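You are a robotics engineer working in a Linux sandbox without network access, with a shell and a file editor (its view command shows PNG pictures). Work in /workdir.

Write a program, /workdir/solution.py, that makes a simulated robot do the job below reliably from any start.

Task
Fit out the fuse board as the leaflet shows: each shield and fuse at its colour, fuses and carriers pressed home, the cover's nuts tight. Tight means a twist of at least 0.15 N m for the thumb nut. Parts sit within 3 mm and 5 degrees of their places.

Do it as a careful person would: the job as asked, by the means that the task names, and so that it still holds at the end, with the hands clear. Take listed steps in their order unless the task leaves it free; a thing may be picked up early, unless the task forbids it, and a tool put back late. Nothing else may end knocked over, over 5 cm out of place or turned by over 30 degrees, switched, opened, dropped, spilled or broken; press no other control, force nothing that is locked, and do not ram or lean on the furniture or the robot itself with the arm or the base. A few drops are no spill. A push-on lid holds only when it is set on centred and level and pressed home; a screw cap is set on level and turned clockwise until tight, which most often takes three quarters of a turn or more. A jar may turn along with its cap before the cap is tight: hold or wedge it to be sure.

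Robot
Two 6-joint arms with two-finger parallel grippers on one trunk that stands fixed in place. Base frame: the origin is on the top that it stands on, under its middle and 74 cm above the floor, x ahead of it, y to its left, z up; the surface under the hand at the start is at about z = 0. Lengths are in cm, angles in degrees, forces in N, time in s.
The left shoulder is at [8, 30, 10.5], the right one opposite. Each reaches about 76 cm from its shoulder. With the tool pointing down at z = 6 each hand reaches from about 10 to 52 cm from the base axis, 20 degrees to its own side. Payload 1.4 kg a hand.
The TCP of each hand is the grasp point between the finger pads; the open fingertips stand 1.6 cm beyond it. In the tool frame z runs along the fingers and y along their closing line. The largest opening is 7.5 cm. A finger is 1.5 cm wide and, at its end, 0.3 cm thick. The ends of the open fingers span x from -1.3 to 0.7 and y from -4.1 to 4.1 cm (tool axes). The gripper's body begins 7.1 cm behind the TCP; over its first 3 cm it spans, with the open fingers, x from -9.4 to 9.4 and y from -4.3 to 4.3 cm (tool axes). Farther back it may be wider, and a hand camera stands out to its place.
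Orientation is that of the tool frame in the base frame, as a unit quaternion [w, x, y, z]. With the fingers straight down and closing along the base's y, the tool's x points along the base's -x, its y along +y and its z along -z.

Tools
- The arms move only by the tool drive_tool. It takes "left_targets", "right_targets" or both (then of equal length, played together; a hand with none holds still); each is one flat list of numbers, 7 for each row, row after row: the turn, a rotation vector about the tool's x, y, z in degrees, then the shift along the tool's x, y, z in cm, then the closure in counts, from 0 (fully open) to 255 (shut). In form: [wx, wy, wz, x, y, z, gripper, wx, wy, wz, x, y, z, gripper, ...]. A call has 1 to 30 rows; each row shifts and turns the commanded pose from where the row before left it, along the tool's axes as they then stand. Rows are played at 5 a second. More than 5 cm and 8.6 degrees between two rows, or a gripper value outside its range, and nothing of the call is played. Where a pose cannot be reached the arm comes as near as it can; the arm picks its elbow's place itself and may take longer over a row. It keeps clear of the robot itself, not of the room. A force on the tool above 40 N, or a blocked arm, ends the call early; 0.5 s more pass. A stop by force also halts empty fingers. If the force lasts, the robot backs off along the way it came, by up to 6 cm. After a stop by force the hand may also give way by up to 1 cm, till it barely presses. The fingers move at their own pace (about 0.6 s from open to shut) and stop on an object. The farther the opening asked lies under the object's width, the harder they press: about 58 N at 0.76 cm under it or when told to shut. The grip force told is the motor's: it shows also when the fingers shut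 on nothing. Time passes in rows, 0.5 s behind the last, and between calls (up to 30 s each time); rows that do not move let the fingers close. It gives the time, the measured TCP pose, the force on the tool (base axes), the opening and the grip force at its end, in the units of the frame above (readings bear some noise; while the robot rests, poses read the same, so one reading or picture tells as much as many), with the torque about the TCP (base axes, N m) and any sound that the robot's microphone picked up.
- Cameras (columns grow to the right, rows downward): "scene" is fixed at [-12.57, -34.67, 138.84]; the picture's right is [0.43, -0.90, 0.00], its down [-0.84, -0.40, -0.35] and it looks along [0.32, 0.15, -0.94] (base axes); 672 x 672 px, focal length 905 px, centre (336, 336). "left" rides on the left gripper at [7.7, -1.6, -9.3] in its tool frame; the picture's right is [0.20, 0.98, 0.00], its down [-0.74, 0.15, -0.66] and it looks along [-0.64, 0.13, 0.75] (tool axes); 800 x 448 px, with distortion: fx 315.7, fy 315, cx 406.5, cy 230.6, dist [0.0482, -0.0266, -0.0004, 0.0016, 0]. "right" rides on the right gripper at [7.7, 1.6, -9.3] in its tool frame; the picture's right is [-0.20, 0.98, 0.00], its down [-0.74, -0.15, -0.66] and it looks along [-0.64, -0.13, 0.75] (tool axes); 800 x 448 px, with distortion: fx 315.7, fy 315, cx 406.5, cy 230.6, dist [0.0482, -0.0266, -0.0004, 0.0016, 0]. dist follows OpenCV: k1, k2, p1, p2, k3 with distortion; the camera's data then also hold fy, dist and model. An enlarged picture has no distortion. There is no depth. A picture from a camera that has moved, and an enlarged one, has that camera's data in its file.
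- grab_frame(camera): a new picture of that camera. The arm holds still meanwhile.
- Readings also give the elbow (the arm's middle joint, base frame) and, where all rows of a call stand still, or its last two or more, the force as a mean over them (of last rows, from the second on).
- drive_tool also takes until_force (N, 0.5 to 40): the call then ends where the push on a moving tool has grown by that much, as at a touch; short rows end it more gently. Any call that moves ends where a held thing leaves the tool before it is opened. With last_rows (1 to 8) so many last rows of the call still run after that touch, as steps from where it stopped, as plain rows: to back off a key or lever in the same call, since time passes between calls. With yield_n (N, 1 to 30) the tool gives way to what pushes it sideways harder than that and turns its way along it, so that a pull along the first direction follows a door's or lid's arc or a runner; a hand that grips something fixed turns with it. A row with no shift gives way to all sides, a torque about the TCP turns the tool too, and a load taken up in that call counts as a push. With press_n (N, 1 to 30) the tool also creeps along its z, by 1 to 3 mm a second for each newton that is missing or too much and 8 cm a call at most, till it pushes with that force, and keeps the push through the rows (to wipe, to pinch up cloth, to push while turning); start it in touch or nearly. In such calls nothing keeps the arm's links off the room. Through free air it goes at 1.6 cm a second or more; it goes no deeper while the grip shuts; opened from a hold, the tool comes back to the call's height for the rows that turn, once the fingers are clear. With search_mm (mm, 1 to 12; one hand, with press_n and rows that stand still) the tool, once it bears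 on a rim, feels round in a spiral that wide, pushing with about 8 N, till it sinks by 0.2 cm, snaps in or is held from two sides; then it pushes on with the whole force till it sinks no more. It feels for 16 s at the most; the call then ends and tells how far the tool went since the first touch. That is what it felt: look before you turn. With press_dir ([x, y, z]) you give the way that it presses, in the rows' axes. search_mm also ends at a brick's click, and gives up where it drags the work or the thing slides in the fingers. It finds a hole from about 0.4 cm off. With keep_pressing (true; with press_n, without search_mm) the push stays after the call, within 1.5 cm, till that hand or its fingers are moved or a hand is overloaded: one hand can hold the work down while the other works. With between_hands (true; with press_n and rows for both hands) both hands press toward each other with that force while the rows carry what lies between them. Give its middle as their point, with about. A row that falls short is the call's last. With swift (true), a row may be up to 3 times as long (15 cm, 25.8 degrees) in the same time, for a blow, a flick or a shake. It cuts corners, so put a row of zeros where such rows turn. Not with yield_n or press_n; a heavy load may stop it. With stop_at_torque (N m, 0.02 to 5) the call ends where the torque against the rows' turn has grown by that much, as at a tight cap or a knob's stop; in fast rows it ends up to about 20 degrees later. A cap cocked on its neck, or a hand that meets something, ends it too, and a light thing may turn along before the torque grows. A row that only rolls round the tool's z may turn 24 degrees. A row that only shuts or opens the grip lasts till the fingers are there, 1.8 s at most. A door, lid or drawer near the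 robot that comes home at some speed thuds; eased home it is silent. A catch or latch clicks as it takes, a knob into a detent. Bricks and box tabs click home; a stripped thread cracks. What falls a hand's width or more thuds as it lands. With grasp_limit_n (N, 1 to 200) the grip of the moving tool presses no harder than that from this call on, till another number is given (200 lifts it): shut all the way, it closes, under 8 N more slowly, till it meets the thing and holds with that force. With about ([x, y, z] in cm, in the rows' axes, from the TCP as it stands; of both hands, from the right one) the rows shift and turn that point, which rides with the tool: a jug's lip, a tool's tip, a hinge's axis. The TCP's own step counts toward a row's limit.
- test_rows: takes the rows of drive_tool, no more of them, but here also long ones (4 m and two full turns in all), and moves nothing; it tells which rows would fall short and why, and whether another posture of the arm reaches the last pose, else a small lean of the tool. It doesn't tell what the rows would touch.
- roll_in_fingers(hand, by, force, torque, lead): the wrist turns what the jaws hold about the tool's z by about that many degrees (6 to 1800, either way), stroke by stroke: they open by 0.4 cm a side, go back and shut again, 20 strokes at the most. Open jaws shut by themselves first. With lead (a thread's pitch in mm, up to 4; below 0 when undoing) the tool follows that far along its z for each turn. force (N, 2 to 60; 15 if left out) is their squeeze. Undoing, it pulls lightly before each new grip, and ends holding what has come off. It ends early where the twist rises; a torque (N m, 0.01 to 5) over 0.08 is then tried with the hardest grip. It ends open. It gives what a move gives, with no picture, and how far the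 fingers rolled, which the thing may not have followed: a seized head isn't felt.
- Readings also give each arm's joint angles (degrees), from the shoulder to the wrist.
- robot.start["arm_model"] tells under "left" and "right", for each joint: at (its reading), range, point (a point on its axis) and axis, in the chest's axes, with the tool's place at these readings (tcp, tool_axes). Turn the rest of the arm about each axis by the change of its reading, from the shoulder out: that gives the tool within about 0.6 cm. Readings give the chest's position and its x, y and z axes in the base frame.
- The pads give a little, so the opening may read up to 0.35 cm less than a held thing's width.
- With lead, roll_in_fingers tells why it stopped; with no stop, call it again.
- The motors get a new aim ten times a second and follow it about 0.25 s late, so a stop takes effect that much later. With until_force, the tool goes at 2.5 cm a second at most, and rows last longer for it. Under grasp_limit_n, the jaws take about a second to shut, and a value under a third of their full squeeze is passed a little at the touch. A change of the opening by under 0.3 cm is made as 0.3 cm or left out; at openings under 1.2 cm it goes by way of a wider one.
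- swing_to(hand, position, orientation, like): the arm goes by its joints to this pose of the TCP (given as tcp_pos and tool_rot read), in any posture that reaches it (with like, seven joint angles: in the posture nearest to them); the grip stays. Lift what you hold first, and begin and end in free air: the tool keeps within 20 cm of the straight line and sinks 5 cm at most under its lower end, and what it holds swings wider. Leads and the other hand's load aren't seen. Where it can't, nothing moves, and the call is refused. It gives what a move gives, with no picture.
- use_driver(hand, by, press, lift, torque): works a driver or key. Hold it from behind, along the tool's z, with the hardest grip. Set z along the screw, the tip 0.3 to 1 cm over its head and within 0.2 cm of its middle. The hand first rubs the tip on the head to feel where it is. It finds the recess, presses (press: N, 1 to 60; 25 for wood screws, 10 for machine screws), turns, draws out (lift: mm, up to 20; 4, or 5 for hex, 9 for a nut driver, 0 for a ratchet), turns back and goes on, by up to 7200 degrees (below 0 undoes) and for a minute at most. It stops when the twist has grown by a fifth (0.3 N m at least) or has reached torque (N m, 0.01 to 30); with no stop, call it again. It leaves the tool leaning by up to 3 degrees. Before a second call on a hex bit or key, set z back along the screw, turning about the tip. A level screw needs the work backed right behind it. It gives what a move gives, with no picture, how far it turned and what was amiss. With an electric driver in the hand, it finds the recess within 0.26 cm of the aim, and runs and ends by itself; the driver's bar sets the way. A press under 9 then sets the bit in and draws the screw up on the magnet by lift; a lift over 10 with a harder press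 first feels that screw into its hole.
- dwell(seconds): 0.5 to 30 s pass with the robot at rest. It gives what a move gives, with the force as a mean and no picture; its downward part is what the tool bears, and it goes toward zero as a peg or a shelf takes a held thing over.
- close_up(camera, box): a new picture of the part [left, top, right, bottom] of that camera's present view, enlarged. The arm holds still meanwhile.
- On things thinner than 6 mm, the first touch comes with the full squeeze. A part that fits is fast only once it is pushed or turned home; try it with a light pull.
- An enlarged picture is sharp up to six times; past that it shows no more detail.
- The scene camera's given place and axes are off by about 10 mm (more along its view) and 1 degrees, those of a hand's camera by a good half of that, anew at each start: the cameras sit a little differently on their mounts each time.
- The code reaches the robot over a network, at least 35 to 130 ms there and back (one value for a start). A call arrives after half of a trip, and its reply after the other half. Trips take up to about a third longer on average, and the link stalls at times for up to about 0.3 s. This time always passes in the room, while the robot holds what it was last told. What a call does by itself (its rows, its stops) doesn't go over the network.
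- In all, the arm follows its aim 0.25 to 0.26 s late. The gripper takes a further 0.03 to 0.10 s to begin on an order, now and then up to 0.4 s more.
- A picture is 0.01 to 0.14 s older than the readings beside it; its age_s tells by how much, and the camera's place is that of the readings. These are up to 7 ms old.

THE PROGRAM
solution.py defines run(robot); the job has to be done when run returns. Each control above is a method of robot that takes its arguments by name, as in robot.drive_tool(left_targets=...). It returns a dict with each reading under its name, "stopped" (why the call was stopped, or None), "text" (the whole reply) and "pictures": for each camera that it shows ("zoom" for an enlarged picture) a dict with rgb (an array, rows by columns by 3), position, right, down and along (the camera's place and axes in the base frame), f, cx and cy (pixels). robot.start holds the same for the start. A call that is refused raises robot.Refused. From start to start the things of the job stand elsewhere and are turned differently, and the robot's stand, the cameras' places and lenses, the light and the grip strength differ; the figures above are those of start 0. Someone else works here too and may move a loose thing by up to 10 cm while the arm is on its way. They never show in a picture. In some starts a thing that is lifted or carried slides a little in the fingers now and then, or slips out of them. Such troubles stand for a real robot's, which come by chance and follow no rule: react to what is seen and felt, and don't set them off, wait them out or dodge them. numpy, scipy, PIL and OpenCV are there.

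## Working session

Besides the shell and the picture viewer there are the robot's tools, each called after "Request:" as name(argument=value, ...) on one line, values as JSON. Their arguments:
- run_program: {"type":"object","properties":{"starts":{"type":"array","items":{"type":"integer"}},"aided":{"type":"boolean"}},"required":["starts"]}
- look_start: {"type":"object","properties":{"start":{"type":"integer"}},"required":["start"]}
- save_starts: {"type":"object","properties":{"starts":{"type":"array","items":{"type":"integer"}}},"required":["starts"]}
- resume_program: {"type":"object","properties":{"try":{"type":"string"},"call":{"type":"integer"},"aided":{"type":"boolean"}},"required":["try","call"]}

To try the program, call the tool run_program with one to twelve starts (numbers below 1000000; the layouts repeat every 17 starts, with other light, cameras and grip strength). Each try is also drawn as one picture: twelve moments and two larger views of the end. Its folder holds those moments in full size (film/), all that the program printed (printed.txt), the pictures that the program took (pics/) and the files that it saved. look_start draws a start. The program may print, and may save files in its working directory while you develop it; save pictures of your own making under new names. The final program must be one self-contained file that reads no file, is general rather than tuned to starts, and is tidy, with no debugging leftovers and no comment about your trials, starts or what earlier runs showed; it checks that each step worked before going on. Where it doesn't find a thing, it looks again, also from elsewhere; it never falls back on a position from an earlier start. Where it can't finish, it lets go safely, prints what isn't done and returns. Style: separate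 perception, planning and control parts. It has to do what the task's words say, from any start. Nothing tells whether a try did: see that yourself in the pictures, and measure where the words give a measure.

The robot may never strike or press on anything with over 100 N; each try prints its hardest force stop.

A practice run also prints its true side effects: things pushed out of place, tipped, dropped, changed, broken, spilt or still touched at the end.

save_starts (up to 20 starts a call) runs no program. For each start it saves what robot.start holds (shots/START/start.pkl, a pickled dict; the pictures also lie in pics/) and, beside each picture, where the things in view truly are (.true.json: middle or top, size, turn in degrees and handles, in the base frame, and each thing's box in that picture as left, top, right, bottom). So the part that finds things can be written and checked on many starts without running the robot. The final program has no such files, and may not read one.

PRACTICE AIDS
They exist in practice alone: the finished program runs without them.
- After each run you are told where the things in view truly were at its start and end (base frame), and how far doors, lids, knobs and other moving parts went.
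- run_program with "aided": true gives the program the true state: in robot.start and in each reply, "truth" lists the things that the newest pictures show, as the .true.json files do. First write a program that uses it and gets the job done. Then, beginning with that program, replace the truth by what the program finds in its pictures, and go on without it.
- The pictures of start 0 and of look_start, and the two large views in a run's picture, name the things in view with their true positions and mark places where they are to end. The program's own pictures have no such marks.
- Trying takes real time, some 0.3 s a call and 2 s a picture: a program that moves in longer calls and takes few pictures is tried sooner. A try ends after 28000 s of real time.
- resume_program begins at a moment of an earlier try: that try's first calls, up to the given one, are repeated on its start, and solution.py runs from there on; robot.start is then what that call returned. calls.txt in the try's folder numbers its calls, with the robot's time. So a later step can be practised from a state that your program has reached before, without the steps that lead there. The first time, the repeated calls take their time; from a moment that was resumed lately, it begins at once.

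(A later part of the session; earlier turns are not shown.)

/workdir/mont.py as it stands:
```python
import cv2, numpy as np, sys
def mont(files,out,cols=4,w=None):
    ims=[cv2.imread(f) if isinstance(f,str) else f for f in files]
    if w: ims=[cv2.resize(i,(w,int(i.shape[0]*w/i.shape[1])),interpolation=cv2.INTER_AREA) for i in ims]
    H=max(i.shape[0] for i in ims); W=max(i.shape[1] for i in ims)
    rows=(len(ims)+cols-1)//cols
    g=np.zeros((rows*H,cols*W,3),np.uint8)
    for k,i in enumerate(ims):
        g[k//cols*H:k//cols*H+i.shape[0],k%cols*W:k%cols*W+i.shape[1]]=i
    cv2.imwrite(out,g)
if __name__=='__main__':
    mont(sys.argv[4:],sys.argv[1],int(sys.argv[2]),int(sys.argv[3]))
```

```bash
cd /workdir && cat src/40_planning.py
```

```text
# ======================================================================================
# Planning
# ======================================================================================

# A place on the board: the thing's pose when it is home, and how far above that it is lined up.
Seat = namedtuple("Seat", "name kind home entry")
# The tool's pose in the thing's frame, the width between the pads, and how far askew the fingers come at it.
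Grip = namedtuple("Grip", "pose width skew cost")
# An arm takes a thing with a grip and opening, and sets it down at a pose.
Move = namedtuple("Move", "arm grip opening goal cost")

TUCKED = np.array([0, -7.6, 89.4, 78.1, 90, 0])
PARKED = np.array([-80, -1.5, 97.5, 79, 90, 0])
TRAVEL_HEIGHT = 6.5
TRAVEL_ROOM = 1.8
LOOK_HEIGHT = 6.5
READY = 2.2
DIRECT_LIMIT = 9.0
FITTING_LEAN = {"shield": 45, "fuse": 10, "carrier": 25, "cover": 45, "nut": 0}
NEVER = math.inf


def swung(angle):
    """The parked posture, swung about the arm's foot; 0 is straight ahead and more is inward."""
    return np.r_[angle, PARKED[1:]]


def tucked(posture):
    """The posture with the hand high and near, at the same bearing and roll."""
    return np.r_[posture[0], TUCKED[1:5], posture[5]]


def lookout(arm, azimuth, radius, yaw):
    """A posture high over the table from which the hand's camera looks outward, turned by yaw."""
    place = arm.kin.foot + turn(Z * azimuth) @ X * radius + Z * 17
    return arm.kin.solve(frame(place, tool_turn(azimuth + yaw, -6)))


def seats():
    """The places on the board, in the order in which the leaflet fills them."""
    slots = list(enumerate(COLOURS))
    return ([Seat(SHIELDS[k].name, SHIELDS[k], frame((slot_x(k), 0, BOARD_TOP + SHIELD_HALF[2])), 3.8) for k, _ in slots]
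            + [Seat(kind.name, kind, frame((slot_x(k), 0, CLIP_FLOOR + kind.height)), mouth(kind) + 1.0)
               for k, kind in enumerate(FUSES)]
            + [Seat(colour + " carrier", CARRIER, frame((slot_x(k), 0, CARRIER_LEVEL)), 3.3) for k, colour in slots]
            + [Seat("cover", COVER, frame((0, 0, COVER_LEVEL)), 5.4)]
            + [Seat(side + " nut", NUT, frame((x, 0, NUT_LEVEL)), 1.9) for side, x in (("left", -STUD_X), ("right", STUD_X))])


def holds(kind):
    """Ways to take a thing: yaw of the closing line, width, the fingertips' level, and whether it suits the board."""
    across, along, height = kind.half
    if kind is NUT:
        return [(yaw, 2 * across, -0.5, True) for yaw in range(0, 180, 20)]
    if kind is COVER:
        return [(0, 1.1, 1.2, False), (90, 4.93, 1.2, True)]
    if kind.family == "fuse":
        over_tabs = [(0, 2 * along, 0.25, False)] if height > 0.5 else []
        return [(0, 2 * along, -0.05, True), (90, 2 * across, max(0.02 - height, -0.35), False)] + over_tabs
    level = 0.1 if kind is CARRIER else -0.35
    return [(0, 2 * along, level, True), (90, 2 * across, level, False)]


def grip_pose(kind, rotation, level):
    """The tool's pose in a thing's frame at which the fingertips reach down to a level."""
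    if kind.family == "fuse" and by_the_ends(rotation):    # its axis lies between the pads, toward their lower corners
        return frame(-rotation @ (np.clip(-rotation[2, 0], -0.4, 0.4), 0, FINGERTIP + level), rotation)
    lowest = (grid((-0.65, 0.71), [0], [FINGERTIP]) @ rotation.T)[:, 2].min()
    contact = 0 if kind.family == "fuse" else min(level + 0.6, (level + kind.half[2]) / 2)
    return frame(Z * contact + rotation[:, 2] * (level - lowest - contact) / rotation[2, 2], rotation)


@lru_cache(None)
def grips(kind, fitting):
    """Grips to fit a thing with, or merely to fetch it."""
    found, fuse = [], kind.family == "fuse"
    for yaw, width, level, suits in (hold for hold in holds(kind) if hold[3] or not fitting):
        waist = fuse and yaw == 90
        steepest = FITTING_LEAN[kind.family] if fitting else 85 if waist else 45
        rolls = (0, -12, 12, -24, 24) if waist else [0]
        skews = [0] if fitting or kind is NUT else (0, -10, 10, -20, 20)
        for flip, pitch, roll in itertools.product((0, 180), range(-steepest, steepest + 1, 5), rolls):
            pose = grip_pose(kind, tool_turn(yaw + flip, 0, roll) @ turn(Y * pitch), level)
            found += [Grip(pose, width, skew, 0.08 * abs(roll) + 0.07 * abs(skew) + 0.5 * (not suits)) for skew in skews]
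            if fuse and suits and not fitting and pitch == 0:    # with the fingers' front edges, beside something
                found.append(Grip(stepped(pose, (-0.55, 0, 0.1, 0, 0, 0)), width, 0, 1.0))
            if yaw == 90 and not suits and roll == 0 and abs(pitch) < 30:    # toward one end, beside something
                found += [Grip(shifted(pose, way * 0.5 * kind.half[1]), width, 0, 2.0) for way in (-Y, Y)]
    return found


def righting_grips(thing):
    """Grips that lean so far over a toppled thing that the hand can turn it back by a quarter."""
    fallen, found = 90 * round(slope(thing.pose) / 90), []
    for (yaw, width, _, _), flip, way, lean in itertools.product(holds(thing.kind), (0, 180), (-1, 1), (45, 40, 35, 30)):
        rotation = tool_turn(yaw + flip) @ turn(Y * way * (fallen - lean))
        if abs(thing.pose[2, :3] @ rotation[:, 1]) < 0.1:
            middle = Z * (0.2 if thing.kind is NUT else 0)
            found.append(Grip(frame(middle + rotation[:, 2] * (0.45 - FINGERTIP), rotation), width, 0, 0.2 * (45 - lean)))
    return found


def stances(thing, grip):
    """Poses on the table in which a held thing may be let go, the most nearly upright first."""
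    if thing.toppled:
        axis, still = unit(np.cross(Z, grip[:3, 2])), 90 * round(slope(thing.pose) / 90) - 90
        rotations = [turn(axis * (still + angle)) for angle in (0, 5, 10, 15, 20, 25)]
    else:
        rotations = [turn(turn_of(thing.tilt) * share) for share in (0, 0.25, 0.5, 1)]
    return [frame(Z * thing.kind.rise(rotation), rotation) for rotation in rotations]


def lean_cost(pose, most=50):
    lean = 180 - slope(pose)
    return 0.02 * lean + 0.0008 * lean ** 2 if lean < min(most, 50) else NEVER


def taking_pose(pose, grip):
    return stepped(pose, (0, 0, 0, 0, 0, grip.skew)) @ grip.pose


def nut_grip(place, yaw):
    """The tool's pose that has a nut at a place deep between the fingertips."""
    rotation = tool_turn(yaw)
    return frame(place + rotation @ (0.15, 0, 0.45 - FINGERTIP), rotation)


def by_the_ends(grip):
    return abs(grip[1, 1]) > 0.7


def squared(kind, hold):
    """A thing's pose in the tool frame, once the flat pads have turned it square to them."""
    rotation = hold[:3, :3]
    if kind is NUT:
        axis = rotation[:, 2]
        square = unit(axis * (1, 0, 1))
    else:
        axis = rotation[:, np.abs(rotation[1]).argmax()]
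        square = Y * np.sign(axis[1])
    return frame(hold[:3, 3], Rotation.align_vectors(square, axis)[0].as_matrix() @ rotation)


def levelled(kind, grip):
    """The tool's pose in a thing's frame; a round fuse's frame is rolled so that the tool stands over it."""
    if kind.family != "fuse":
        return grip
    if by_the_ends(grip):
        roll = math.degrees(math.atan2(grip[0, 2], -grip[2, 2]))
    else:
        roll = math.degrees(math.atan(grip[2, 1] / grip[0, 1]))
    return frame(rotation=turn(Y * roll)) @ grip


def turnings(kind, pose):
    """The poses in which a thing looks the same as in the given one."""
    return [stepped(pose, (0, 0, 0, 0, 0, yaw)) for yaw in range(0, 360, 10 if kind is NUT else 180)]


@lru_cache(None)
def skin(kind):
    """Points on a thing's outside."""
    points = grid(*(np.linspace(-half, half, 2 + int(half / 0.5)) for half in kind.half))
    return points[(np.abs(points) > kind.half - 1e-6).any(1)]


class Planner:
    """Chooses arms, grips, places to set things down and ways through the air."""

    def __init__(self, world, arms):
        self.world, self.arms = world, arms
        self.avoided = []

    def hard_bodies(self):
        return self.world.fixtures() + POLE + [body for arm in self.arms for body in arm.kin.stand()]

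    def soft_bodies(self, but=None):
        """The loose things without one of them; the rest in detail if that one lies on it or leans on it."""
        bodies = []
        for thing in self.world.known():
            if thing.kind is REST and but is not None and clearance(but.place[None], thing.bodies()) < 2:
                bodies += REST.shape.bodies(thing.pose)
                for place in carry(thing.pose, CRADLES):
                    inside = but.kind.family == "fuse" and norm((place - but.place)[:2]) < 0.6
                    size, pose = (but.kind.half[:2], but.pose) if inside else ((0.68, 1.4), frame(place, thing.pose[:3, :3]))
                    bodies += [solid.at(pose) for solid in cradle(*size)]
            elif thing is not but:
                bodies += thing.bodies()
        return bodies

    @staticmethod
    def reach_cost(arm, *poses):
        cost, joints = 0, None
        for pose in poses:
            joints = arm.kin.solve(pose, joints)
            margin = arm.kin.margin(joints)
            if margin < 4:
                return NEVER
            cost = max(cost, 0.012 * max(0, 16 - margin) ** 2)
        return cost

    @staticmethod
    def room_cost(arm, pose, openings, hard, soft):
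        """How awkward it is for the hand to come down to a pose, and to be there at some openings."""
        fingers = carry(pose, np.vstack([finger_points(round(opening, 1)) for opening in openings]))
        body, fingers = carry(pose, arm.body), np.vstack([fingers, fingers[::3] + Z * 0.8, fingers[1::3] + Z * 1.8])
        room = min(body[:, 2].min() - 0.6, clearance(body, hard + soft) - 0.4, clearance(fingers, hard))
        if room < 0.15:
            return NEVER
        gap = clearance(fingers, soft, 1.0)
        return 2 * max(0, 1.2 - room) + 8 * max(0, 0.5 - gap) + 20 * max(0, -gap)

    def robot_near(self, points, distance):
        return [body for body in POLE + [arm.kin.stand()[1] for arm in self.arms]
                if clearance(points, [body], distance + 1) < distance]

    def avoid(self, arm, pose, angle):
        """Rules out the tool's poses that are within an angle of one that didn't work."""
        self.avoided.append((arm, pose, angle))

    def permitted(self, arm, pose):
        """Whether the hand may come down to a pose, with some room to spare, for all that the robot is near."""
        if any(arm is other and close(pose, failed, 0.12 * angle, angle) for other, failed, angle in self.avoided):
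            return False
        near = self.robot_near(carry(pose, arm.points()), 8)
        if not near:
            return True
        if not all(other.parked for other in self.arms if other is not arm):
            return False
        closer = [shifted(pose, unit((body.middle - pose[:3, 3]) * (1, 1, 0)) * 0.5 - Z * 0.3) for body in near]
        path = [self.backed_off(arm, pose, LOOK_HEIGHT)] + [arm.kin.solve(each) for each in [raised(pose, READY)] + closer]
        if all(posture is not None for posture in path) and arm.may_go(path):
            return True
        self.avoid(arm, pose, 7)
        return False

    def takes(self, arm, thing, grip, hard, soft):
        """The cost of taking a thing with a grip, and the opening to come at it with."""
        pose = taking_pose(thing.pose, grip)
        cost = self.reach_cost(arm, pose, raised(pose, READY))
        if cost == NEVER:
            return NEVER, WIDEST
        needed = grip.width / math.cos(math.radians(grip.skew)) + 0.03 * abs(grip.skew)
        options = [(min(needed + play, WIDEST), extra) for play, extra in ((1.6, 0), (1.0, 0.4), (0.6, 1.2))]
        return min((cost + extra + self.room_cost(arm, pose, (opening, grip.width), hard, soft + hard), opening)
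                   for opening, extra in options)

    def seating(self, arm, seat, grip, width, hard):
        """The cost of bringing a thing home that is held with the tool at grip, and its pose there."""
        options = []
        if seat.kind.family in ("shield", "fuse", "carrier") and not by_the_ends(grip):
            return NEVER, None
        for home in turnings(seat.kind, self.world.board @ seat.home):
            pose = home @ levelled(seat.kind, grip)
            strokes = [stepped(pose, (0, 0, 0, 0, 0, yaw)) for yaw in (-25, 25) if seat.kind is NUT]
            cost = lean_cost(pose, FITTING_LEAN[seat.kind.family] + 12)
            cost += self.reach_cost(arm, pose, raised(pose, seat.entry + 0.3), *strokes)
            if cost < NEVER and seat.kind.family not in ("fuse", "nut"):
                cost += 0.3 * self.room_cost(arm, raised(pose, 0.8), [width + 0.6], hard, [])
            options.append((cost, home))
        return min(options, key=lambda option: option[0])

    def moves(self, thing, seat, limit):
        """Moves that take a thing straight to a seat or, without one, merely take it; the cheapest first."""
        hard, soft, waiting = self.hard_bodies(), self.soft_bodies(thing), []
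        choice = righting_grips(thing) if thing.toppled else grips(thing.kind, bool(seat))
        ranked = [(grip.cost + lean_cost(thing.pose @ grip.pose), grip) for grip in choice]
        for least, grip in sorted((pair for pair in ranked if pair[0] < limit), key=lambda pair: pair[0]):
            while waiting and waiting[0].cost <= least:
                yield waiting.pop(0)
            for arm in (arm for arm in self.arms if norm(thing.place - arm.kin.foot) < 70):
                cost, opening = self.takes(arm, thing, grip, hard, soft)
                wanted = seat and least + cost < limit
                onward, home = self.seating(arm, seat, grip.pose, grip.width, hard) if wanted else (0, None)
                if least + cost + onward < limit:
                    bisect.insort(waiting, Move(arm, grip, opening, home, least + cost + onward), key=lambda move: move.cost)
        yield from waiting

    def choose(self, things, seat):
        """The thing to take next, and how: straight to its seat if that can be done, else to lay it elsewhere."""
        for goal, limit in ([(seat, DIRECT_LIMIT)] if seat else []) + [(None, 30)]:
            best = None
            for thing in (thing for thing in things if goal is None or thing.ready):
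                doubt = 12 * max(0, 0.8 - thing.score)
                for move in self.moves(thing, goal, limit - doubt):
                    if self.permitted(move.arm, taking_pose(thing.pose, move.grip)):
                        best, limit = (thing, move), move.cost + doubt
                        break
            if best:
                return best
        self.avoided.clear()
        for thing in things:
            thing.score = min(thing.score, 0.2)
        raise Setback("no hand can take the %s" % things[0].kind.name)

    def still_good(self, thing, move):
        """Whether a move is about as good as it was, now that more is known."""
        cost = self.takes(move.arm, thing, move.grip, self.hard_bodies(), self.soft_bodies(thing))[0]
        pose = taking_pose(thing.pose, move.grip)
        return cost + lean_cost(pose) < min(move.cost, 4) + 1 and self.permitted(move.arm, pose)

    def free_spots(self, thing):
        """Bare places on the table, the roomiest and handiest first."""
        bodies = self.hard_bodies() + [body for other in self.world.known() if other is not thing for body in other.bodies()]
        span = [other.place[1] for other in self.world.things if other.score > 0] + [-30, 30]
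        spots = grid(np.arange(12, 47, 2.0), np.arange(min(span), max(span), 2.0), [0.4])
        room = np.min([body.depths(spots) for body in bodies], axis=0) - thing.kind.half[:2].max()
        robot = np.min([body.depths(spots) for body in self.robot_near(spots, 99)], axis=0)
        costs = 0.25 * np.maximum(0, 4 - room) ** 2 + 0.08 * np.maximum(0, 14 - robot) ** 2
        return spots[room > 0.8], costs[room > 0.8]

    def setting_down(self, arm, thing, grip, width, seat):
        """The cost and pose of the best place to lay a held thing so that it can be taken to its seat from there."""
        spots, costs = self.free_spots(thing)
        placer = min(self.arms, key=lambda each: norm(carry(self.world.board, seat.home[:3, 3]) - each.kin.foot))
        for each in (arm, placer):
            costs = costs + 0.012 * (np.linalg.norm(spots - each.kin.foot, axis=1) - 28) ** 2
        hard, soft, best, chosen = self.hard_bodies(), self.soft_bodies(thing), (NEVER, None), []
        grip = levelled(thing.kind, grip)
        choice = stances(thing, grip)
        stance = next((each for each in choice if lean_cost(each @ grip) < NEVER
                       and carry(each @ grip, arm.body)[:, 2].min() > 1.3), choice[-1])
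        for spot, spot_cost in sorted(zip(spots, costs), key=lambda pair: pair[1]):
            if spot_cost > best[0] - 1.5 or len(chosen) > (5 if best[1] is not None else 30):
                break
            if all(norm(spot - other) > 3.5 for other in chosen):
                chosen.append(spot)
                options = []
                for yaw in range(0, 360, 20):
                    pose = upright((*spot[:2], 0), yaw) @ stance
                    cost = spot_cost + self.reach_cost(arm, pose @ grip, raised(pose @ grip, 3))
                    if cost < best[0]:
                        options.append((cost + self.room_cost(arm, pose @ grip, [width + 0.8], hard, soft), pose))
                for cost, pose in sorted(options, key=lambda option: option[0]):
                    if cost < best[0] and self.permitted(arm, pose @ grip):
                        laid = thing.moved_to(settled(thing.kind, pose))
                        onward = next(self.moves(laid, seat if laid.ready else None, min(DIRECT_LIMIT, best[0] - cost)), None)
                        best = (cost + onward.cost, pose) if onward else best
        return best

    def pressing(self, arm, top, yaw):
        """The tool's pose with the shut fingertips on a point, turned and leaning as far as studs and reach make it."""
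        aside = np.cross(Z, unit((arm.kin.foot - top) * (1, 1, 0)))
        for lean in (0, 7, 14, 21):
            rotations = [turn(aside * lean) @ tool_turn(yaw + angle) for angle in (0, 15, -15, 30, -30)]
            poses = [frame(top + rotation @ Z * -FINGERTIP, rotation) for rotation in rotations]
            poses = [pose for pose in poses if self.reach_cost(arm, pose, raised(pose, 1.5)) < NEVER]
            if poses:
                upper, fixtures = finger_points(0.0)[finger_points(0.0)[:, 2] < 0], self.world.fixtures()
                return max(poses, key=lambda pose: clearance(carry(raised(pose, -0.5), upper), fixtures, 0.55))
        raise Setback("the %s arm can't press there" % arm.side)

    @staticmethod
    def stroke(arm, nut):
        """The tool's poses at both ends of the longest handy clockwise turn of a nut from where the hand is."""
        yaw, room = bearing(arm.tool[:3, 1]) - 90, []
        for way in (1, -1):
            margins = (arm.kin.margin(arm.kin.solve(nut_grip(nut, yaw + way * angle))) for angle in range(5, 125, 5))
            room.append(5 * len(list(itertools.takewhile(lambda margin: margin > 4, margins))))
        back = min(room[0], max(60, 120 - room[1]))
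        return nut_grip(nut, yaw + back), nut_grip(nut, yaw - min(room[1], 120 - back))

    @staticmethod
    def backed_off(arm, pose, distance):
        """The posture that is a distance above a pose, and farther in or out where the arm needs that."""
        inward = (arm.kin.foot - pose[:3, 3]) * (1, 1, 0)
        pose = shifted(pose, -unit(inward) * distance * 0.3 * (norm(inward) < 18))
        inward = unit(inward)
        for lean, back in ((0, 0), (0, 0.4), (1, 0), (1, 0.4), (2, 0), (2, 0.4), (1, 0.9), (2, 0.9), (3, 0.9), (2, 1.5)):
            rotation = turn(np.cross(Z, inward) * lean * distance) @ pose[:3, :3]
            posture = arm.kin.solve(frame(pose[:3, 3] + (Z + inward * back) * distance, rotation))
            if arm.kin.margin(posture) > 4:
                return posture
        return None

    def ways_out(self, arm, posture):
        """Ever longer lists of postures that lead from a posture up into free air."""
        ways, pose = [[posture]], arm.kin.pose(posture)
        for distance in (2.5, 6, 11):
            higher = self.backed_off(arm, pose, distance)
            if higher is not None:
                ways.append(ways[-1] + [higher])
        return ways + [ways[-1] + [tucked(posture)]]

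    def route(self, arm, goal):
        """Postures that lead to a goal, well clear of everything except where it begins and ends."""
        points, bodies = arm.points(), self.hard_bodies() + self.soft_bodies()
        bodies += [body for other in self.arms if other is not arm for body in other.kin.links(other.posture) + other.blocks()]

        def measure(posture):
            pose = arm.kin.pose(posture)
            placed = carry(pose, points)
            return pose[:3, 3], placed[:, 2].min(), clearance(placed, bodies)

        ends = [measure(arm.posture), measure(goal)]

        @lru_cache(None)
        def shortfall(first, second):
            worst = 0
            for posture in np.linspace(first, second, 2 + int(np.abs(np.subtract(first, second)).max() / 2.5)):
                place, height, room = measure(posture)
                away = [(norm(place - end), end_height, end_room) for end, end_height, end_room in ends]
                worst = max(worst, min([TRAVEL_HEIGHT] + [low - 0.3 + 0.45 * way for way, low, _ in away]) - height,
                            min([TRAVEL_ROOM] + [tight - 0.35 + 0.12 * way for way, _, tight in away]) - room)
                if worst > 0.8:
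                    break
            return worst

        paths = [out + back[::-1] for out in self.ways_out(arm, arm.posture) for back in self.ways_out(arm, goal)]
        for allowed in (0, 0.2, 0.4, 0.8):
            for path in sorted(paths, key=len):
                if all(shortfall(tuple(first), tuple(second)) <= allowed for first, second in zip(path, path[1:])):
                    return path[1:]
        raise Setback("no clear way for the %s arm" % arm.side)
```

```bash
cd /workdir && ls runs/063_start69/dbg | awk -F_ '$1>=1620 || $1<=1170' | tr '\n' ' ' && python3 mont.py v/a.png 3 660 $(ls runs/063_start69/dbg/* | grep -E "/(1152|1163|1635|1643|1670|1677|1684|1693|1724)_.*(thing|held)")
```

```text
1147_01_observe.jpg 1151_02_observe.jpg 1152_03_thing.jpg 1155_04_thing.jpg 1163_05_held.jpg 1169_06_board.jpg 1169_07_board.jpg 1170_08_held.jpg 1620_68_observe.jpg 1621_69_held.jpg 1634_70_observe.jpg 1635_71_thing.jpg 1639_72_observe.jpg 1640_73_thing.jpg 1643_74_thing.jpg 1654_75_observe.jpg 1669_76_observe.jpg 1670_77_thing.jpg 1676_78_observe.jpg 1677_79_thing.jpg 1683_80_observe.jpg 1684_81_thing.jpg 1690_82_observe.jpg 1691_83_thing.jpg 1693_84_thing.jpg 1707_85_observe.jpg 1723_86_observe.jpg 1724_87_thing.jpg 1726_88_thing.jpg 1738_89_observe.jpg 
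```

View /workdir/v/a.png

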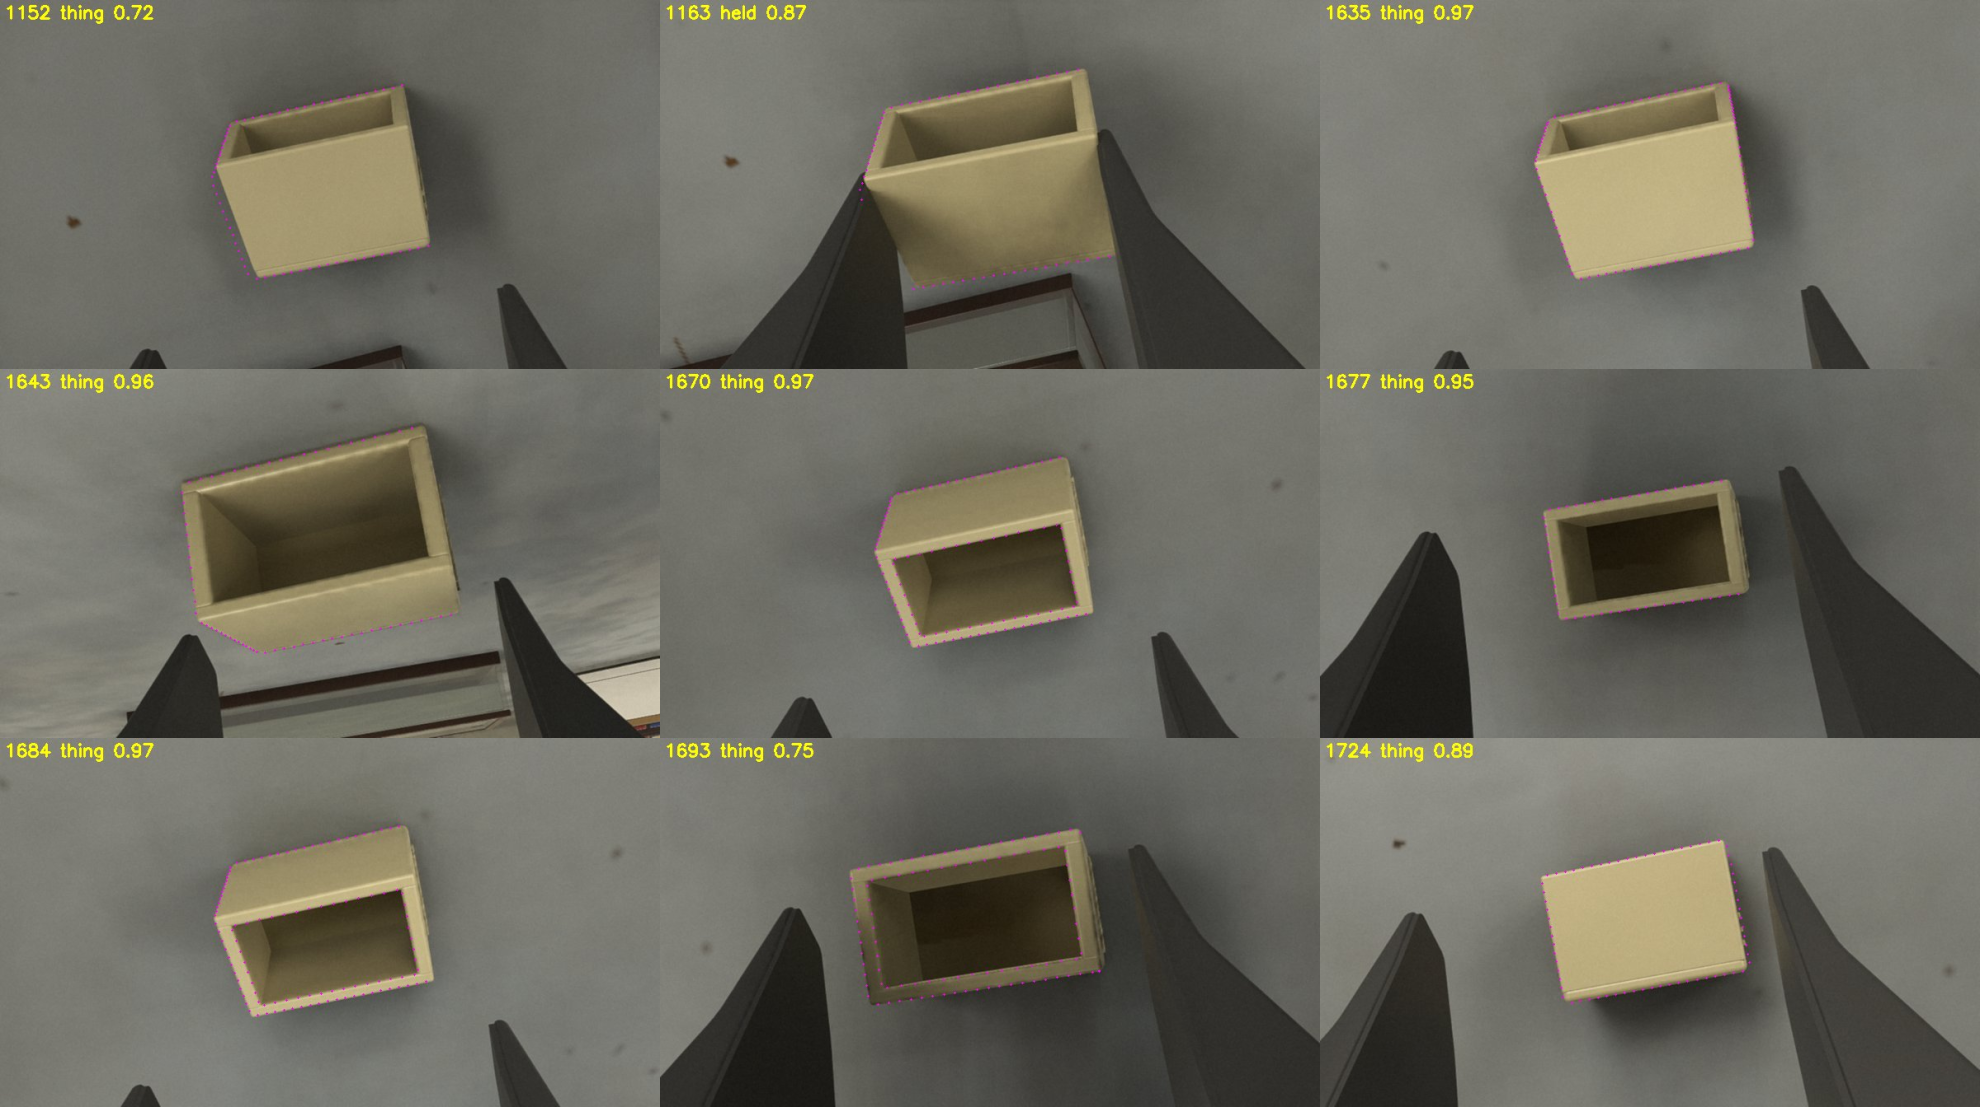

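```bash
cd /workdir && cat src/22_things.py src/38_scout.py
```

```text
COLOURS = ("white", "blue", "red", "green")
TINTS = {"white": (1, 1, 1), "blue": (-0.5, -0.3, 0.8), "red": (0.8, -0.45, -0.4), "green": (-0.6, 0.7, -0.3),
         "cream": (0.6, 0.55, -0.3), "brass": (0.5, 0.1, -0.85), "wood": (0.5, 0.0, -0.85), "dark": (-1, -1, -1)}

# The board's frame: the origin on the table under the middle of the slots, x from white to green.
SLOT_PITCH = 3.4
BOARD_TOP = 4.2
PEDESTAL_TOP = 5.9
STUD_X = 8.3
PILLAR_TOP = 8.63
STUD_TOP = 10.14
CLIP_FLOOR = 6.12
CARRIER_LEVEL = 6.8
COVER_LEVEL = 8.3
NUT_LEVEL = 9.82
THREAD = 0.48    # how far a nut is screwed down from where its thread takes

SHIELD_HALF = np.array([1.45, 2.65, 0.5])
CARRIER_HALF = np.array([1.36, 2.3, 1.59])
COVER_HALF = np.array([9.6, 3.47, 2.6])
COVER_PLATE = 0.85
NUT_HALF = np.array([1.05, 1.05, 0.7])
REST_HALF = np.array([7.5, 2.8, 1.15])
CRADLES = [(x, 0, 0.75) for x in (-5.4, -1.8, 1.8, 5.4)]
CRADLE_FLOOR = 1.265
FUSE_SIZES = {"white": (0.3175, 1.15), "blue": (0.52, 1.3), "red": (0.635, 1.45), "green": (0.835, 1.75)}
# The turns by which a thing may topple and stay so.
FALLS = {"shield": [Y * 90, X * 90], "carrier": [Y * 90, X * 90, Y * 180], "nut": [Y * 90, Y * 180]}


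def slot_x(slot):
    return (slot - 1.5) * SLOT_PITCH


def mouth(kind):
    """How far above its seat a fuse lies on its clips before it is pressed in."""
    return 0.35 + 0.6 * kind.half[0]


def board_shape():
    shape = Shape()
    for slot, step in enumerate([(1, 1, 1), (-0.1, 0.35, 0.93), (1, 0, 0), (-0.2, 0.95, 0.2)]):
        x = slot_x(slot)
        shape.patch((x - 1.3, -5.52), (x + 1.3, -4.71), BOARD_TOP + 0.02, (12, 4), step)
        shape.box((x - 1, -1.9, BOARD_TOP - 1), (x + 1, 1.9, PEDESTAL_TOP), (5, 8, 0), ANY, 0.2, False, weight=0.3)
    shape.box((-12.11, -7.5, 0.1), (16.93, 7.5, 1.14), (40, 24, 2), (0.3, -0.2, -0.9), 0.15)
    shape.box((-10.18, -5.76, 1.14), (14.96, 5.76, BOARD_TOP), (40, 20, 4), (-1, -0.9, -0.6), 0.46)
    shape.box((10.9, -3, BOARD_TOP), (13.9, 3, 5.11), (8, 16, 2), (1, 1, 0.8), 0.12)
    shape.box((11.8, -1.79, 5.11), (12.97, -0.44, 6.14), (4, 4, 2), (0, -1, -0.8), 0.15)
    for x in (-STUD_X, STUD_X):
        shape.rod((x, 0, BOARD_TOP), (x, 0, PILLAR_TOP), 0.56, 10, ANY)
        shape.rim((x, 0, PILLAR_TOP), Z, 0.56, 16, ANY, 0.05)
        shape.rod((x, 0, PILLAR_TOP), (x, 0, STUD_TOP - 0.1), 0.25, 6, ANY)
    return shape


def shield_shape(colour):
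    shape, step = Shape(), TINTS[colour]
    (width, length, height), inner_width, inner_length, radius = SHIELD_HALF, 1.07, 1.97, 0.08
    shape.box(-SHIELD_HALF, SHIELD_HALF, (12, 20, 4), step, radius, solid=False)
    for sign in (-1, 1):
        xs, ys = sorted((sign * inner_width, sign * width)), sorted((sign * inner_length, sign * length))
        shape.solids.append(Solid.box((xs[0], -length, -height), (xs[1], length, height)))
        shape.solids.append(Solid.box((-width, ys[0], -height), (width, ys[1], height)))
        x, y = sign * (inner_width + radius), sign * (inner_length + radius)
        for up in (-1, 1):
            z = up * (height - radius)
            shape.edge((x, -inner_length, z), (x, inner_length, z), Z * up, -X * sign, 14, step, radius)
            shape.edge((-inner_width, y, z), (inner_width, y, z), Z * up, -Y * sign, 8, step, radius)
    return shape


def fuse_shape(colour):
    shape, step = Shape(), TINTS[colour]
    radius, length = FUSE_SIZES[colour]
    body = length - 0.5
    shape.rod(-Y * body, Y * body, radius - 0.02, 14, step)
    for way in (-Y, Y):
        shape.rod(way * body, way * length, radius, 3, ANY, 0.5)
        shape.rim(way * length, way, radius, 24, ANY, 0.05, weight=0.5)
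        shape.band(way * body, way, radius, 28, step)
    return shape


def carrier_shape():
    shape = Shape()
    shape.box(-CARRIER_HALF, CARRIER_HALF, (12, 20, 14), TINTS["cream"], 0.08)
    x, y, z = 1.07, 1.97, -CARRIER_HALF[2]    # the opening in its underside
    for sign in (-1, 1):
        shape.edge((sign * x, -y, z), (sign * x, y, z), -Z, -X * sign, 14, TINTS["white"], style=PAINT)
        shape.edge((-x, sign * y, z), (x, sign * y, z), -Z, -Y * sign, 8, TINTS["white"], style=PAINT)
    return shape


def cover_shape():
    """The cover is clear; its dark frames, its handle and its holes show."""
    shape, step = Shape(), (-0.3, -0.68, -0.68)
    length, width, height = COVER_HALF
    shape.box((-length, -width, 0.71), (length, width, COVER_PLATE), (30, 12, 0), step, 0.03, False, False)
    shape.patch((-9.02, -2.89), (9.02, 2.89), COVER_PLATE, (30, 10), step, -1)
    shape.box((-2.465, -0.565, COVER_PLATE), (2.465, 0.565, height), (14, 4, 4), step, 0.15)
    for sign in (-1, 1):
        for x, y, z, side in ((length, width, 0.71, -Z), (9.5, 3.35, -1.96, Z), (9.5, 3.35, -height, -Z)):
            shape.edge((-x, sign * y, z), (x, sign * y, z), Y * sign, side, 24, step, style=PAINT)
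            shape.edge((sign * x, -y, z), (sign * x, y, z), X * sign, side, 10, step, style=PAINT)
        shape.rim(np.array([sign * STUD_X, 0, 0.8]), Z, 0.34, 12, TINTS["dark"], style=PAINT, weight=0.5)
    return shape


def nut_shape(glaring=False):
    shape, step = Shape(), TINTS["brass"]
    knurls, top, underside = 1.16, Z * NUT_HALF[2], -Z * 0.25
    shape.rod(underside, top, knurls, 6, step, 0.5)
    shape.rim(underside, -Z, knurls, 36, step, 0.02, weight=0.5)
    shape.rim(top, Z, knurls, 36, TINTS["white"] if glaring else step, 0.02, weight=0.5)
    shape.rim(top, Z, knurls, 36, TINTS["white"] if glaring else ANY, style=PAINT, weight=0.5)
    shape.rim(top, Z, 0.3, 24, ANY, style=PAINT)
    return shape


def toppled_nut_shape():
    """A nut with its hub, which doesn't show while it stands."""
    shape, foot = nut_shape(), -Z * NUT_HALF[2]
    shape.rod(foot, -Z * 0.25, 0.71, 3, ANY, 0.5)
    shape.rim(foot, -Z, 0.71, 24, ANY, style=PAINT)
    shape.rim(foot, -Z, 0.3, 24, ANY, style=PAINT)
    return shape


def rest_shape():
    shape = Shape()
    length, width, height = REST_HALF
    shape.box(-REST_HALF, (length, width, 1.0 - height), (30, 12, 2), TINTS["wood"], 0.15)
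    return shape


def cradle(radius, length):
    """The side plates and end tabs between which a fuse lies in the rest, in the fuse's frame."""
    parts = [((-radius - 0.17, length - 0.5, -radius), (radius + 0.17, length - 0.05, 0.22)),
             ((-0.25, length - 0.05, -radius), (0.25, length + 0.45, 0.05))]
    return [Solid.box(*part).at(upright((0, 0, 0), yaw)) for part in parts for yaw in (0, 180)]


def leaflet_shape():
    """The leaflet stands like a tent; its printed face looks along -y."""
    shape = Shape()
    half, foot, top = 21.0, 9.65, np.array([0, 3.6, 26.5])
    low, rise = np.array([0, -foot, 0]), unit(top + Y * foot)
    facing = np.cross(X, rise)
    shape.edge(low - X * half, low + X * half, facing, -rise, 60, (1, 1, 0.7), style=PAINT)
    for side in (-X, X):
        shape.edge(low + side * half, low + side * half + rise * 16, facing, side, 20, (1, 1, 0.7), style=PAINT)
    shape.solids.append(Solid([corner + side * half for corner in (low, top, Y * foot) for side in (-X, X)]))
    return shape


class Kind:
    """One sort of thing: its shape, its colour, and how high its middle is when it lies on the table."""

    def __init__(self, family, colour, shape, half, count=1):
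        self.family, self.colour, self.shape, self.half, self.count = family, colour, shape, np.array(half), count
        self.looks = [shape] + ([nut_shape(glaring=True)] if family == "nut" else [])
        self.toppled_shape = toppled_nut_shape() if family == "nut" else shape
        self.falls = FALLS.get(family, [])
        self.name = "%s %s" % (colour, family) if family in ("shield", "fuse") else family
        self.height = 0.0 if family in ("board", "leaflet") else self.half[2]
        self.depth_doubt = 0.7 if family in ("fuse", "nut") else 0    # the height of small things can't be told so well
        self.flat = 10 if self.depth_doubt else math.degrees(0.38 / self.half.max())    # the slope that passes for level
        self.solids = shape.solids if family in ("board", "leaflet", "shield") else [Solid.box(-self.half, self.half)]
        if family == "cover":
            self.solids = [Solid.box(-self.half, (*self.half[:2], COVER_PLATE))] + shape.solids

    def rise(self, rotation):
        """How far the middle is above the lowest point when the thing is turned so."""
        return self.half @ np.abs(rotation[2, :3])


BOARD = Kind("board", "brown", board_shape(), (14.5, 7.5, 5))
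LEAFLET = Kind("leaflet", "white", leaflet_shape(), (21, 9.65, 13))
REST = Kind("rest", "wood", rest_shape(), REST_HALF)
SHIELDS = [Kind("shield", colour, shield_shape(colour), SHIELD_HALF) for colour in COLOURS]
FUSES = [Kind("fuse", colour, fuse_shape(colour), np.array(FUSE_SIZES[colour])[[0, 1, 0]]) for colour in COLOURS]
CARRIER = Kind("carrier", "cream", carrier_shape(), CARRIER_HALF, 4)
COVER = Kind("cover", "dark", cover_shape(), COVER_HALF)
NUT = Kind("nut", "brass", nut_shape(), NUT_HALF, 2)
LOOSE = [REST, COVER, CARRIER, *SHIELDS, NUT, *FUSES]


# A finger in the tool frame, from its tip back: z, x of its front edge, x of its back edge, thickness.
FINGER = np.array([(1.62, 0.71, -0.65, 0.3), (-1.19, 0.7, -2.85, 0.77), (-4.5, 0.76, -5.4, 2.13),
                   (-7.1, 0.76, -7.4, 2.13)])
FINGERTIP = FINGER[0, 0]
WIDEST = 7.5


@lru_cache(64)
def finger_shape(opening):
    shape, step = Shape(), TINTS["dark"]
    for sign in (-1, 1):
        def at(x, thickness, z):
            return np.array([x, sign * (opening / 2 + thickness), z])

        inward = -Y * sign
        shape.edge(at(0.71, 0, 1.4), at(0.65, 0, -1), inward, X, 12, step)
        shape.edge(at(0.45, 0, 1.6), at(-0.8, 0, 1.43), inward, Z, 8, step)
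        shape.edge(at(-0.8, 0, 1.38), at(-5.03, 0.17, -4), inward, unit((-1, 0, 0.6)), 30, step)
        shape.edge(at(0.7, 0.32, 1.4), at(0.72, 0.77, -1.19), unit((0, sign, 0.2)), X, 16, step)
        shape.edge(at(0.72, 0.77, -1.19), at(0.76, 2.13, -4.5), unit((0, sign, 0.4)), X, 16, step)
    return shape


@lru_cache(64)
def hand_solids(opening):
    """The fingers and the gripper's body in the tool frame, for what they hide from a camera."""
    solids = [Solid.box((-9.4, -4.3, -22), (1.0, 4.3, -7.1))]
    for sign, pair in itertools.product((-1, 1), zip(FINGER, FINGER[1:])):
        solids.append(Solid([(x, sign * (opening / 2 + out), z) for z, front, back, thickness in pair
                             for x in (front, back) for out in (0, thickness)]))
    return solids


@lru_cache(64)
def finger_points(opening):
    """Points on the fingers' surface, close together near the tips."""
    points = []
    for z in (FINGERTIP, 1.2, 0.7, 0.1, -0.5, -1.2, -2, -3, -4, -5, -6):
        front, back, thickness = (np.interp(-z, -FINGER[:, 0], FINGER[:, k]) for k in (1, 2, 3))
        points += [(x, sign * (opening / 2 + out), z) for x in np.linspace(back, front, 3 + int((front - back) / 0.9))
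                   for out in (0, thickness) for sign in (-1, 1)]
    return np.array(points)


def grid(*ranges):
    return np.array(list(itertools.product(*ranges)), float)


def body_points(camera):
    """Points on the gripper's body and on the camera that rides at the given place."""
    body = grid(np.linspace(-9.4, 0.8, 7), np.linspace(-4.3, 4.3, 6), (-7.1, -10))
    wrist = grid((-8.4, -4.4, -0.4), (-4, 0, 4), (-14, -18, -22, -26))
    lens = grid((-1.7, 0, 1.7), (-1.7, 0, 1.7), (-2, 0, 2)) + camera
    return np.vstack([body, wrist, lens, np.linspace((0, 0, -12), camera, 6)])


IN_HAND = spread_of(0.4, 0.4, 0.4, 6, 6, 6)
LEVEL = spread_of(0.4, 0.4, 0.4, 0.02, 0.02, 5)
SQUARE = spread_of(0.4, 0.4, 0.4, 0.02, 0.02, 0.02)


def zoom_for(arm, place, size):
    """The enlargement at which something size cm across fills most of the hand camera's picture."""
    return float(np.clip(1.1 * norm(place - (arm.tool @ arm.mount)[:3, 3]) / size, 1, 4.5))


class Scout:
    """Takes the pictures, and keeps the world and the calibration in line with them."""

    def __init__(self, robot, world, arms):
        self.robot, self.world, self.arms = robot, world, arms
        self.scene_pose = camera_pose(robot.start["pictures"]["scene"])

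    def overview(self):
        """A sharp picture from the scene camera."""
        whole = self.robot.grab_frame(camera="scene")["pictures"]["scene"]
        part = whole["rgb"].shape[0] // 3
        view = stitch(whole, [[self.robot.close_up(camera="scene", box=[x, y, x + part, y + part])["pictures"]["zoom"]
                               for x in range(0, 3 * part, part)] for y in range(0, 3 * part, part)])
        view.pose = self.scene_pose
        view.blocks = MAST + [body for arm in self.arms
                              for body in arm.kin.stand() + arm.kin.links(arm.posture) + arm.blocks()]
        return view

    def align(self, views, seen):
        """Corrects the scene camera's pose by the board, which its views show at seen."""
        board = self.world.board
        found = fit(views, BOARD.shape, board, camera_doubt(self.scene_pose, board, 1.5), 0.3, start=seen)
        self.scene_pose = board @ inverse(found.pose) @ self.scene_pose
        for view in views:
            view.pose = self.scene_pose

    def fingers(self, arm):
        """Measures how the hand's camera sits, by the fingers at three openings."""
        shots = []
        for width, zoom in ((WIDEST, 1.0), (4.5, 1.6), (2.0, 2.5)):
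            arm.open_to(width)
            shots.append((arm.look(zoom, carry(arm.tool, -Z)), round(arm.opening, 2)))
        mount, score = find_mount(shots, arm.nominal_mount)
        if score > 0.6:
            arm.mount = mount
        return score > 0.6

    @staticmethod
    def learn(arm, views, found, height=None):
        """Lets the calibration learn from a fit, and gives the fit's pose as it then stands."""
        relative = inverse(views[0].pose) @ found.pose
        arm.learn(views, found, height)
        return views[0].pose @ relative

    def board(self, arm, spot=None, doubt=1.0, enough=0.5, blocks=()):
        """The board's pose as the arm sees it from where it is, the sharpest round a spot on the board."""
        guess = self.world.board
        views = [arm.look(zoom_for(arm, guess[:3, 3], 26), guess[:3, 3])]
        if spot is not None:
            place = carry(guess, spot)
            views.append(arm.look(zoom_for(arm, place, 9), place))
        found = find_board(views, guess, doubt, self.world.fitted_bodies() + arm.load() + list(blocks))
        if found.score < enough:
            raise Setback("the board doesn't show where it should")
        return self.learn(arm, views, found)

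    def thing(self, arm, thing, radius, anew=False):
        """Measures a loose thing within radius of its known place, anew if it may lie otherwise. Tells if it is there."""
        kind, search, bearer = thing.kind, SEARCHES[thing.kind.family], self.world.bearer(thing)
        if bearer:
            self.thing(arm, bearer, radius)
        view = arm.look(zoom_for(arm, thing.place, 2 * (kind.half.max() + radius)), thing.place)
        fuse, level, grain = kind.family == "fuse", thing.place[2] - kind.rise(thing.pose), min(search.grain, 0.12)
        blocks = self.world.shapes(thing) if fuse and slope(thing.pose) > kind.flat else self.world.fixtures()
        if thing.toppled:
            found = locate([view], kind.toppled_shape, [thing.pose], radius, ANY_TURN, blocks, 1, grain)
        else:
            poses = [stepped(thing.pose, (0, 0, 0, 0, 0, yaw)) for yaw in ((0,) if kind is NUT else (0, -6, 6))]
            found = spot_kind(view, kind, poses, radius, blocks, 3, grain)
        if found.score < 0.8:
            spread = ANY_SLOPE if fuse else ROUGHLY_FLAT
            others = [fit([view], kind.shape, thing.pose, spread, reach, blocks) for reach in (0.15, 0.4)]
            others = [vetted(view, kind, other, blocks) for other in others]
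            others += [identify(view, kind, found.pose[:3, 3], thing.place[2] - kind.height, blocks)] if fuse else []
            found = best_of([found] + others)
        if anew and kind.falls and kind in self.world.upset:
            found = best_of([found, identify(view, kind, thing.place, level, blocks, upset=True)])
        if found.score < search.enough + 0.04:
            return False
        flat = slope(straightened(kind, found.pose)) < kind.flat
        if flat and fuse:
            found = fit([view], kind.shape, upright(found.pose[:3, 3], bearing(found.pose[:3, 1]) - 90), LEVEL, 0.1, blocks)
        elif flat and abs(found.pose[2, 3] - kind.height) < 0.9:
            found = found._replace(pose=self.learn(arm, [view], found, kind.height))
        thing.take(self.world.grounded(kind, found, view, kind.depth_doubt + 0.3 * fuse + 0.8 * toppled(kind, found.pose)))
        return True

    def beside_board(self, arm, thing):
        """Looks at the board if a thing lies so near it that the room between them matters."""
        if clearance(thing.place[None], BOARD.shape.bodies(self.world.board), 20) < thing.kind.half.max() + 2:
            with contextlib.suppress(Setback):
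                self.board(arm, carry(inverse(self.world.board), thing.place), enough=0.7)

    def surroundings(self, arm, place, radius):
        """Looks for loose things within radius of a place."""
        self.world.observe(arm.look(zoom_for(arm, place, 1.6 * radius), place), place, radius)

    def board_top(self, arm):
        """Looks for loose things that lie on the board."""
        self.board(arm)
        for place in carry(self.world.board, [(x, 0, BOARD_TOP) for x in (-5, 5)]):
            view = arm.look(zoom_for(arm, place, 15), place)
            for level in (BOARD_TOP, 6.6, 8.8):
                self.world.observe(view, place, 8, level)

    def everything(self, arm):
        """Looks for loose things in all that the hand's camera shows, quarter by quarter."""
        for across, down in itertools.product((-0.6, 0.6), (-0.35, 0.35)):
            view = arm.look(1.7, carry(arm.tool @ arm.mount, np.array([across, down, 1]) * 20))
            self.world.observe(view, view.eye, 40)

    def held(self, arm):
        """Measures how the thing in the hand sits, also where it has slid. Tells whether it is still held."""
        kind, tool = arm.held.kind, arm.tool
        hold = arm.hold if arm.askew else squared(kind, arm.hold)
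        if arm.opening < 0.55 * arm.width:
            return False
        guess, ends = tool @ hold, kind.family == "fuse"
        if arm.held.toppled or ends and not by_the_ends(hold):    # the fingers hide it
            return True
        view = arm.look(zoom_for(arm, guess[:3, 3], 2 * kind.half.max() + 1.5), guess[:3, 3])
        spread = SQUARE if ends or kind is NUT else IN_HAND
        found = max((fit([view], kind.shape, pose, spread, reach) for pose in (guess, tool @ arm.hold)[:1 if ends else 2]
                     for reach in (0.12, 0.3)), key=lambda each: each.score)
        for angles, margin in (([0], 0.08), ((-16, -8, 8, 16), 0.1), ((-45, -35, -25, 25, 35, 45), 0.2))[:1 if ends else 3]:
            if found.score < 0.78:
                poses = [tool @ frame(hold[:3, 3], turn(Y * angle) @ hold[:3, :3]) for angle in angles]
                other = locate([view], kind.shape, poses, 1.6, spread, (), len(poses), 0.08, tool[:3, 1])
                found = other if other.score > max(found.score, 0.5) + margin else found
        if found.score > 0.5:
            across = unit(np.cross(guess[:3, 3] - view.eye, tool[:3, 1]))
            if arm.droop is None or abs(across @ (found.pose[:3, 3] - guess[:3, 3])) < 0.2:
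                arm.droop = np.clip(found.pose[2, 3] - guess[2, 3], -kind.depth_doubt, kind.depth_doubt)
            arm.hold = inverse(tool) @ found.pose
            self.deepen(arm, arm.droop)
        return True

    @staticmethod
    def deepen(arm, drop):
        """Takes the held thing to hang lower than it seemed, on the same line of sight."""
        pose = arm.tool @ arm.hold
        sight = pose[:3, 3] - (arm.tool @ arm.mount)[:3, 3]
        arm.hold = inverse(arm.tool) @ shifted(pose, sight * drop / max(-sight[2], 3))

    def seated(self, arm, thing, home):
        """How a thing that was let go at its home is shifted and turned from there; None if it doesn't show."""
        kind = thing.kind
        try:
            board = self.board(arm, home[:3, 3], blocks=[solid.at(self.world.board @ home) for solid in kind.solids])
        except Setback:
            return None
        home = board @ (upright(home[:3, 3], 0) if kind.family == "fuse" else home)
        view = arm.look(zoom_for(arm, home[:3, 3], 2 * kind.half.max() + 2.5), home[:3, 3])
        sight = np.abs(carry(inverse(home), view.eye)[:2])
        turns = (8, 0.02, 4) if kind.family == "fuse" else (2, 2, 2)
        spread = spread_of(*np.where(sight == sight.max(), 0.005, 0.3), 0.3, *turns)
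        blocks = self.world.fixtures() if kind.family in ("shield", "carrier") else []
        poses = [raised(home, height) for height in (0, 0.35, 0.7)]
        if kind.family == "fuse":
            poses += [stepped(home, (0, 0, 0.35, tilt, 0, 0)) for tilt in (-12, 12)]
        found = max((fit([view], kind.shape, pose, spread, 0.15, blocks) for pose in poses), key=lambda each: each.score)
        if found.score < 0.5:
            return None
        thing.take(found)
        return step_between(home, found.pose)
```

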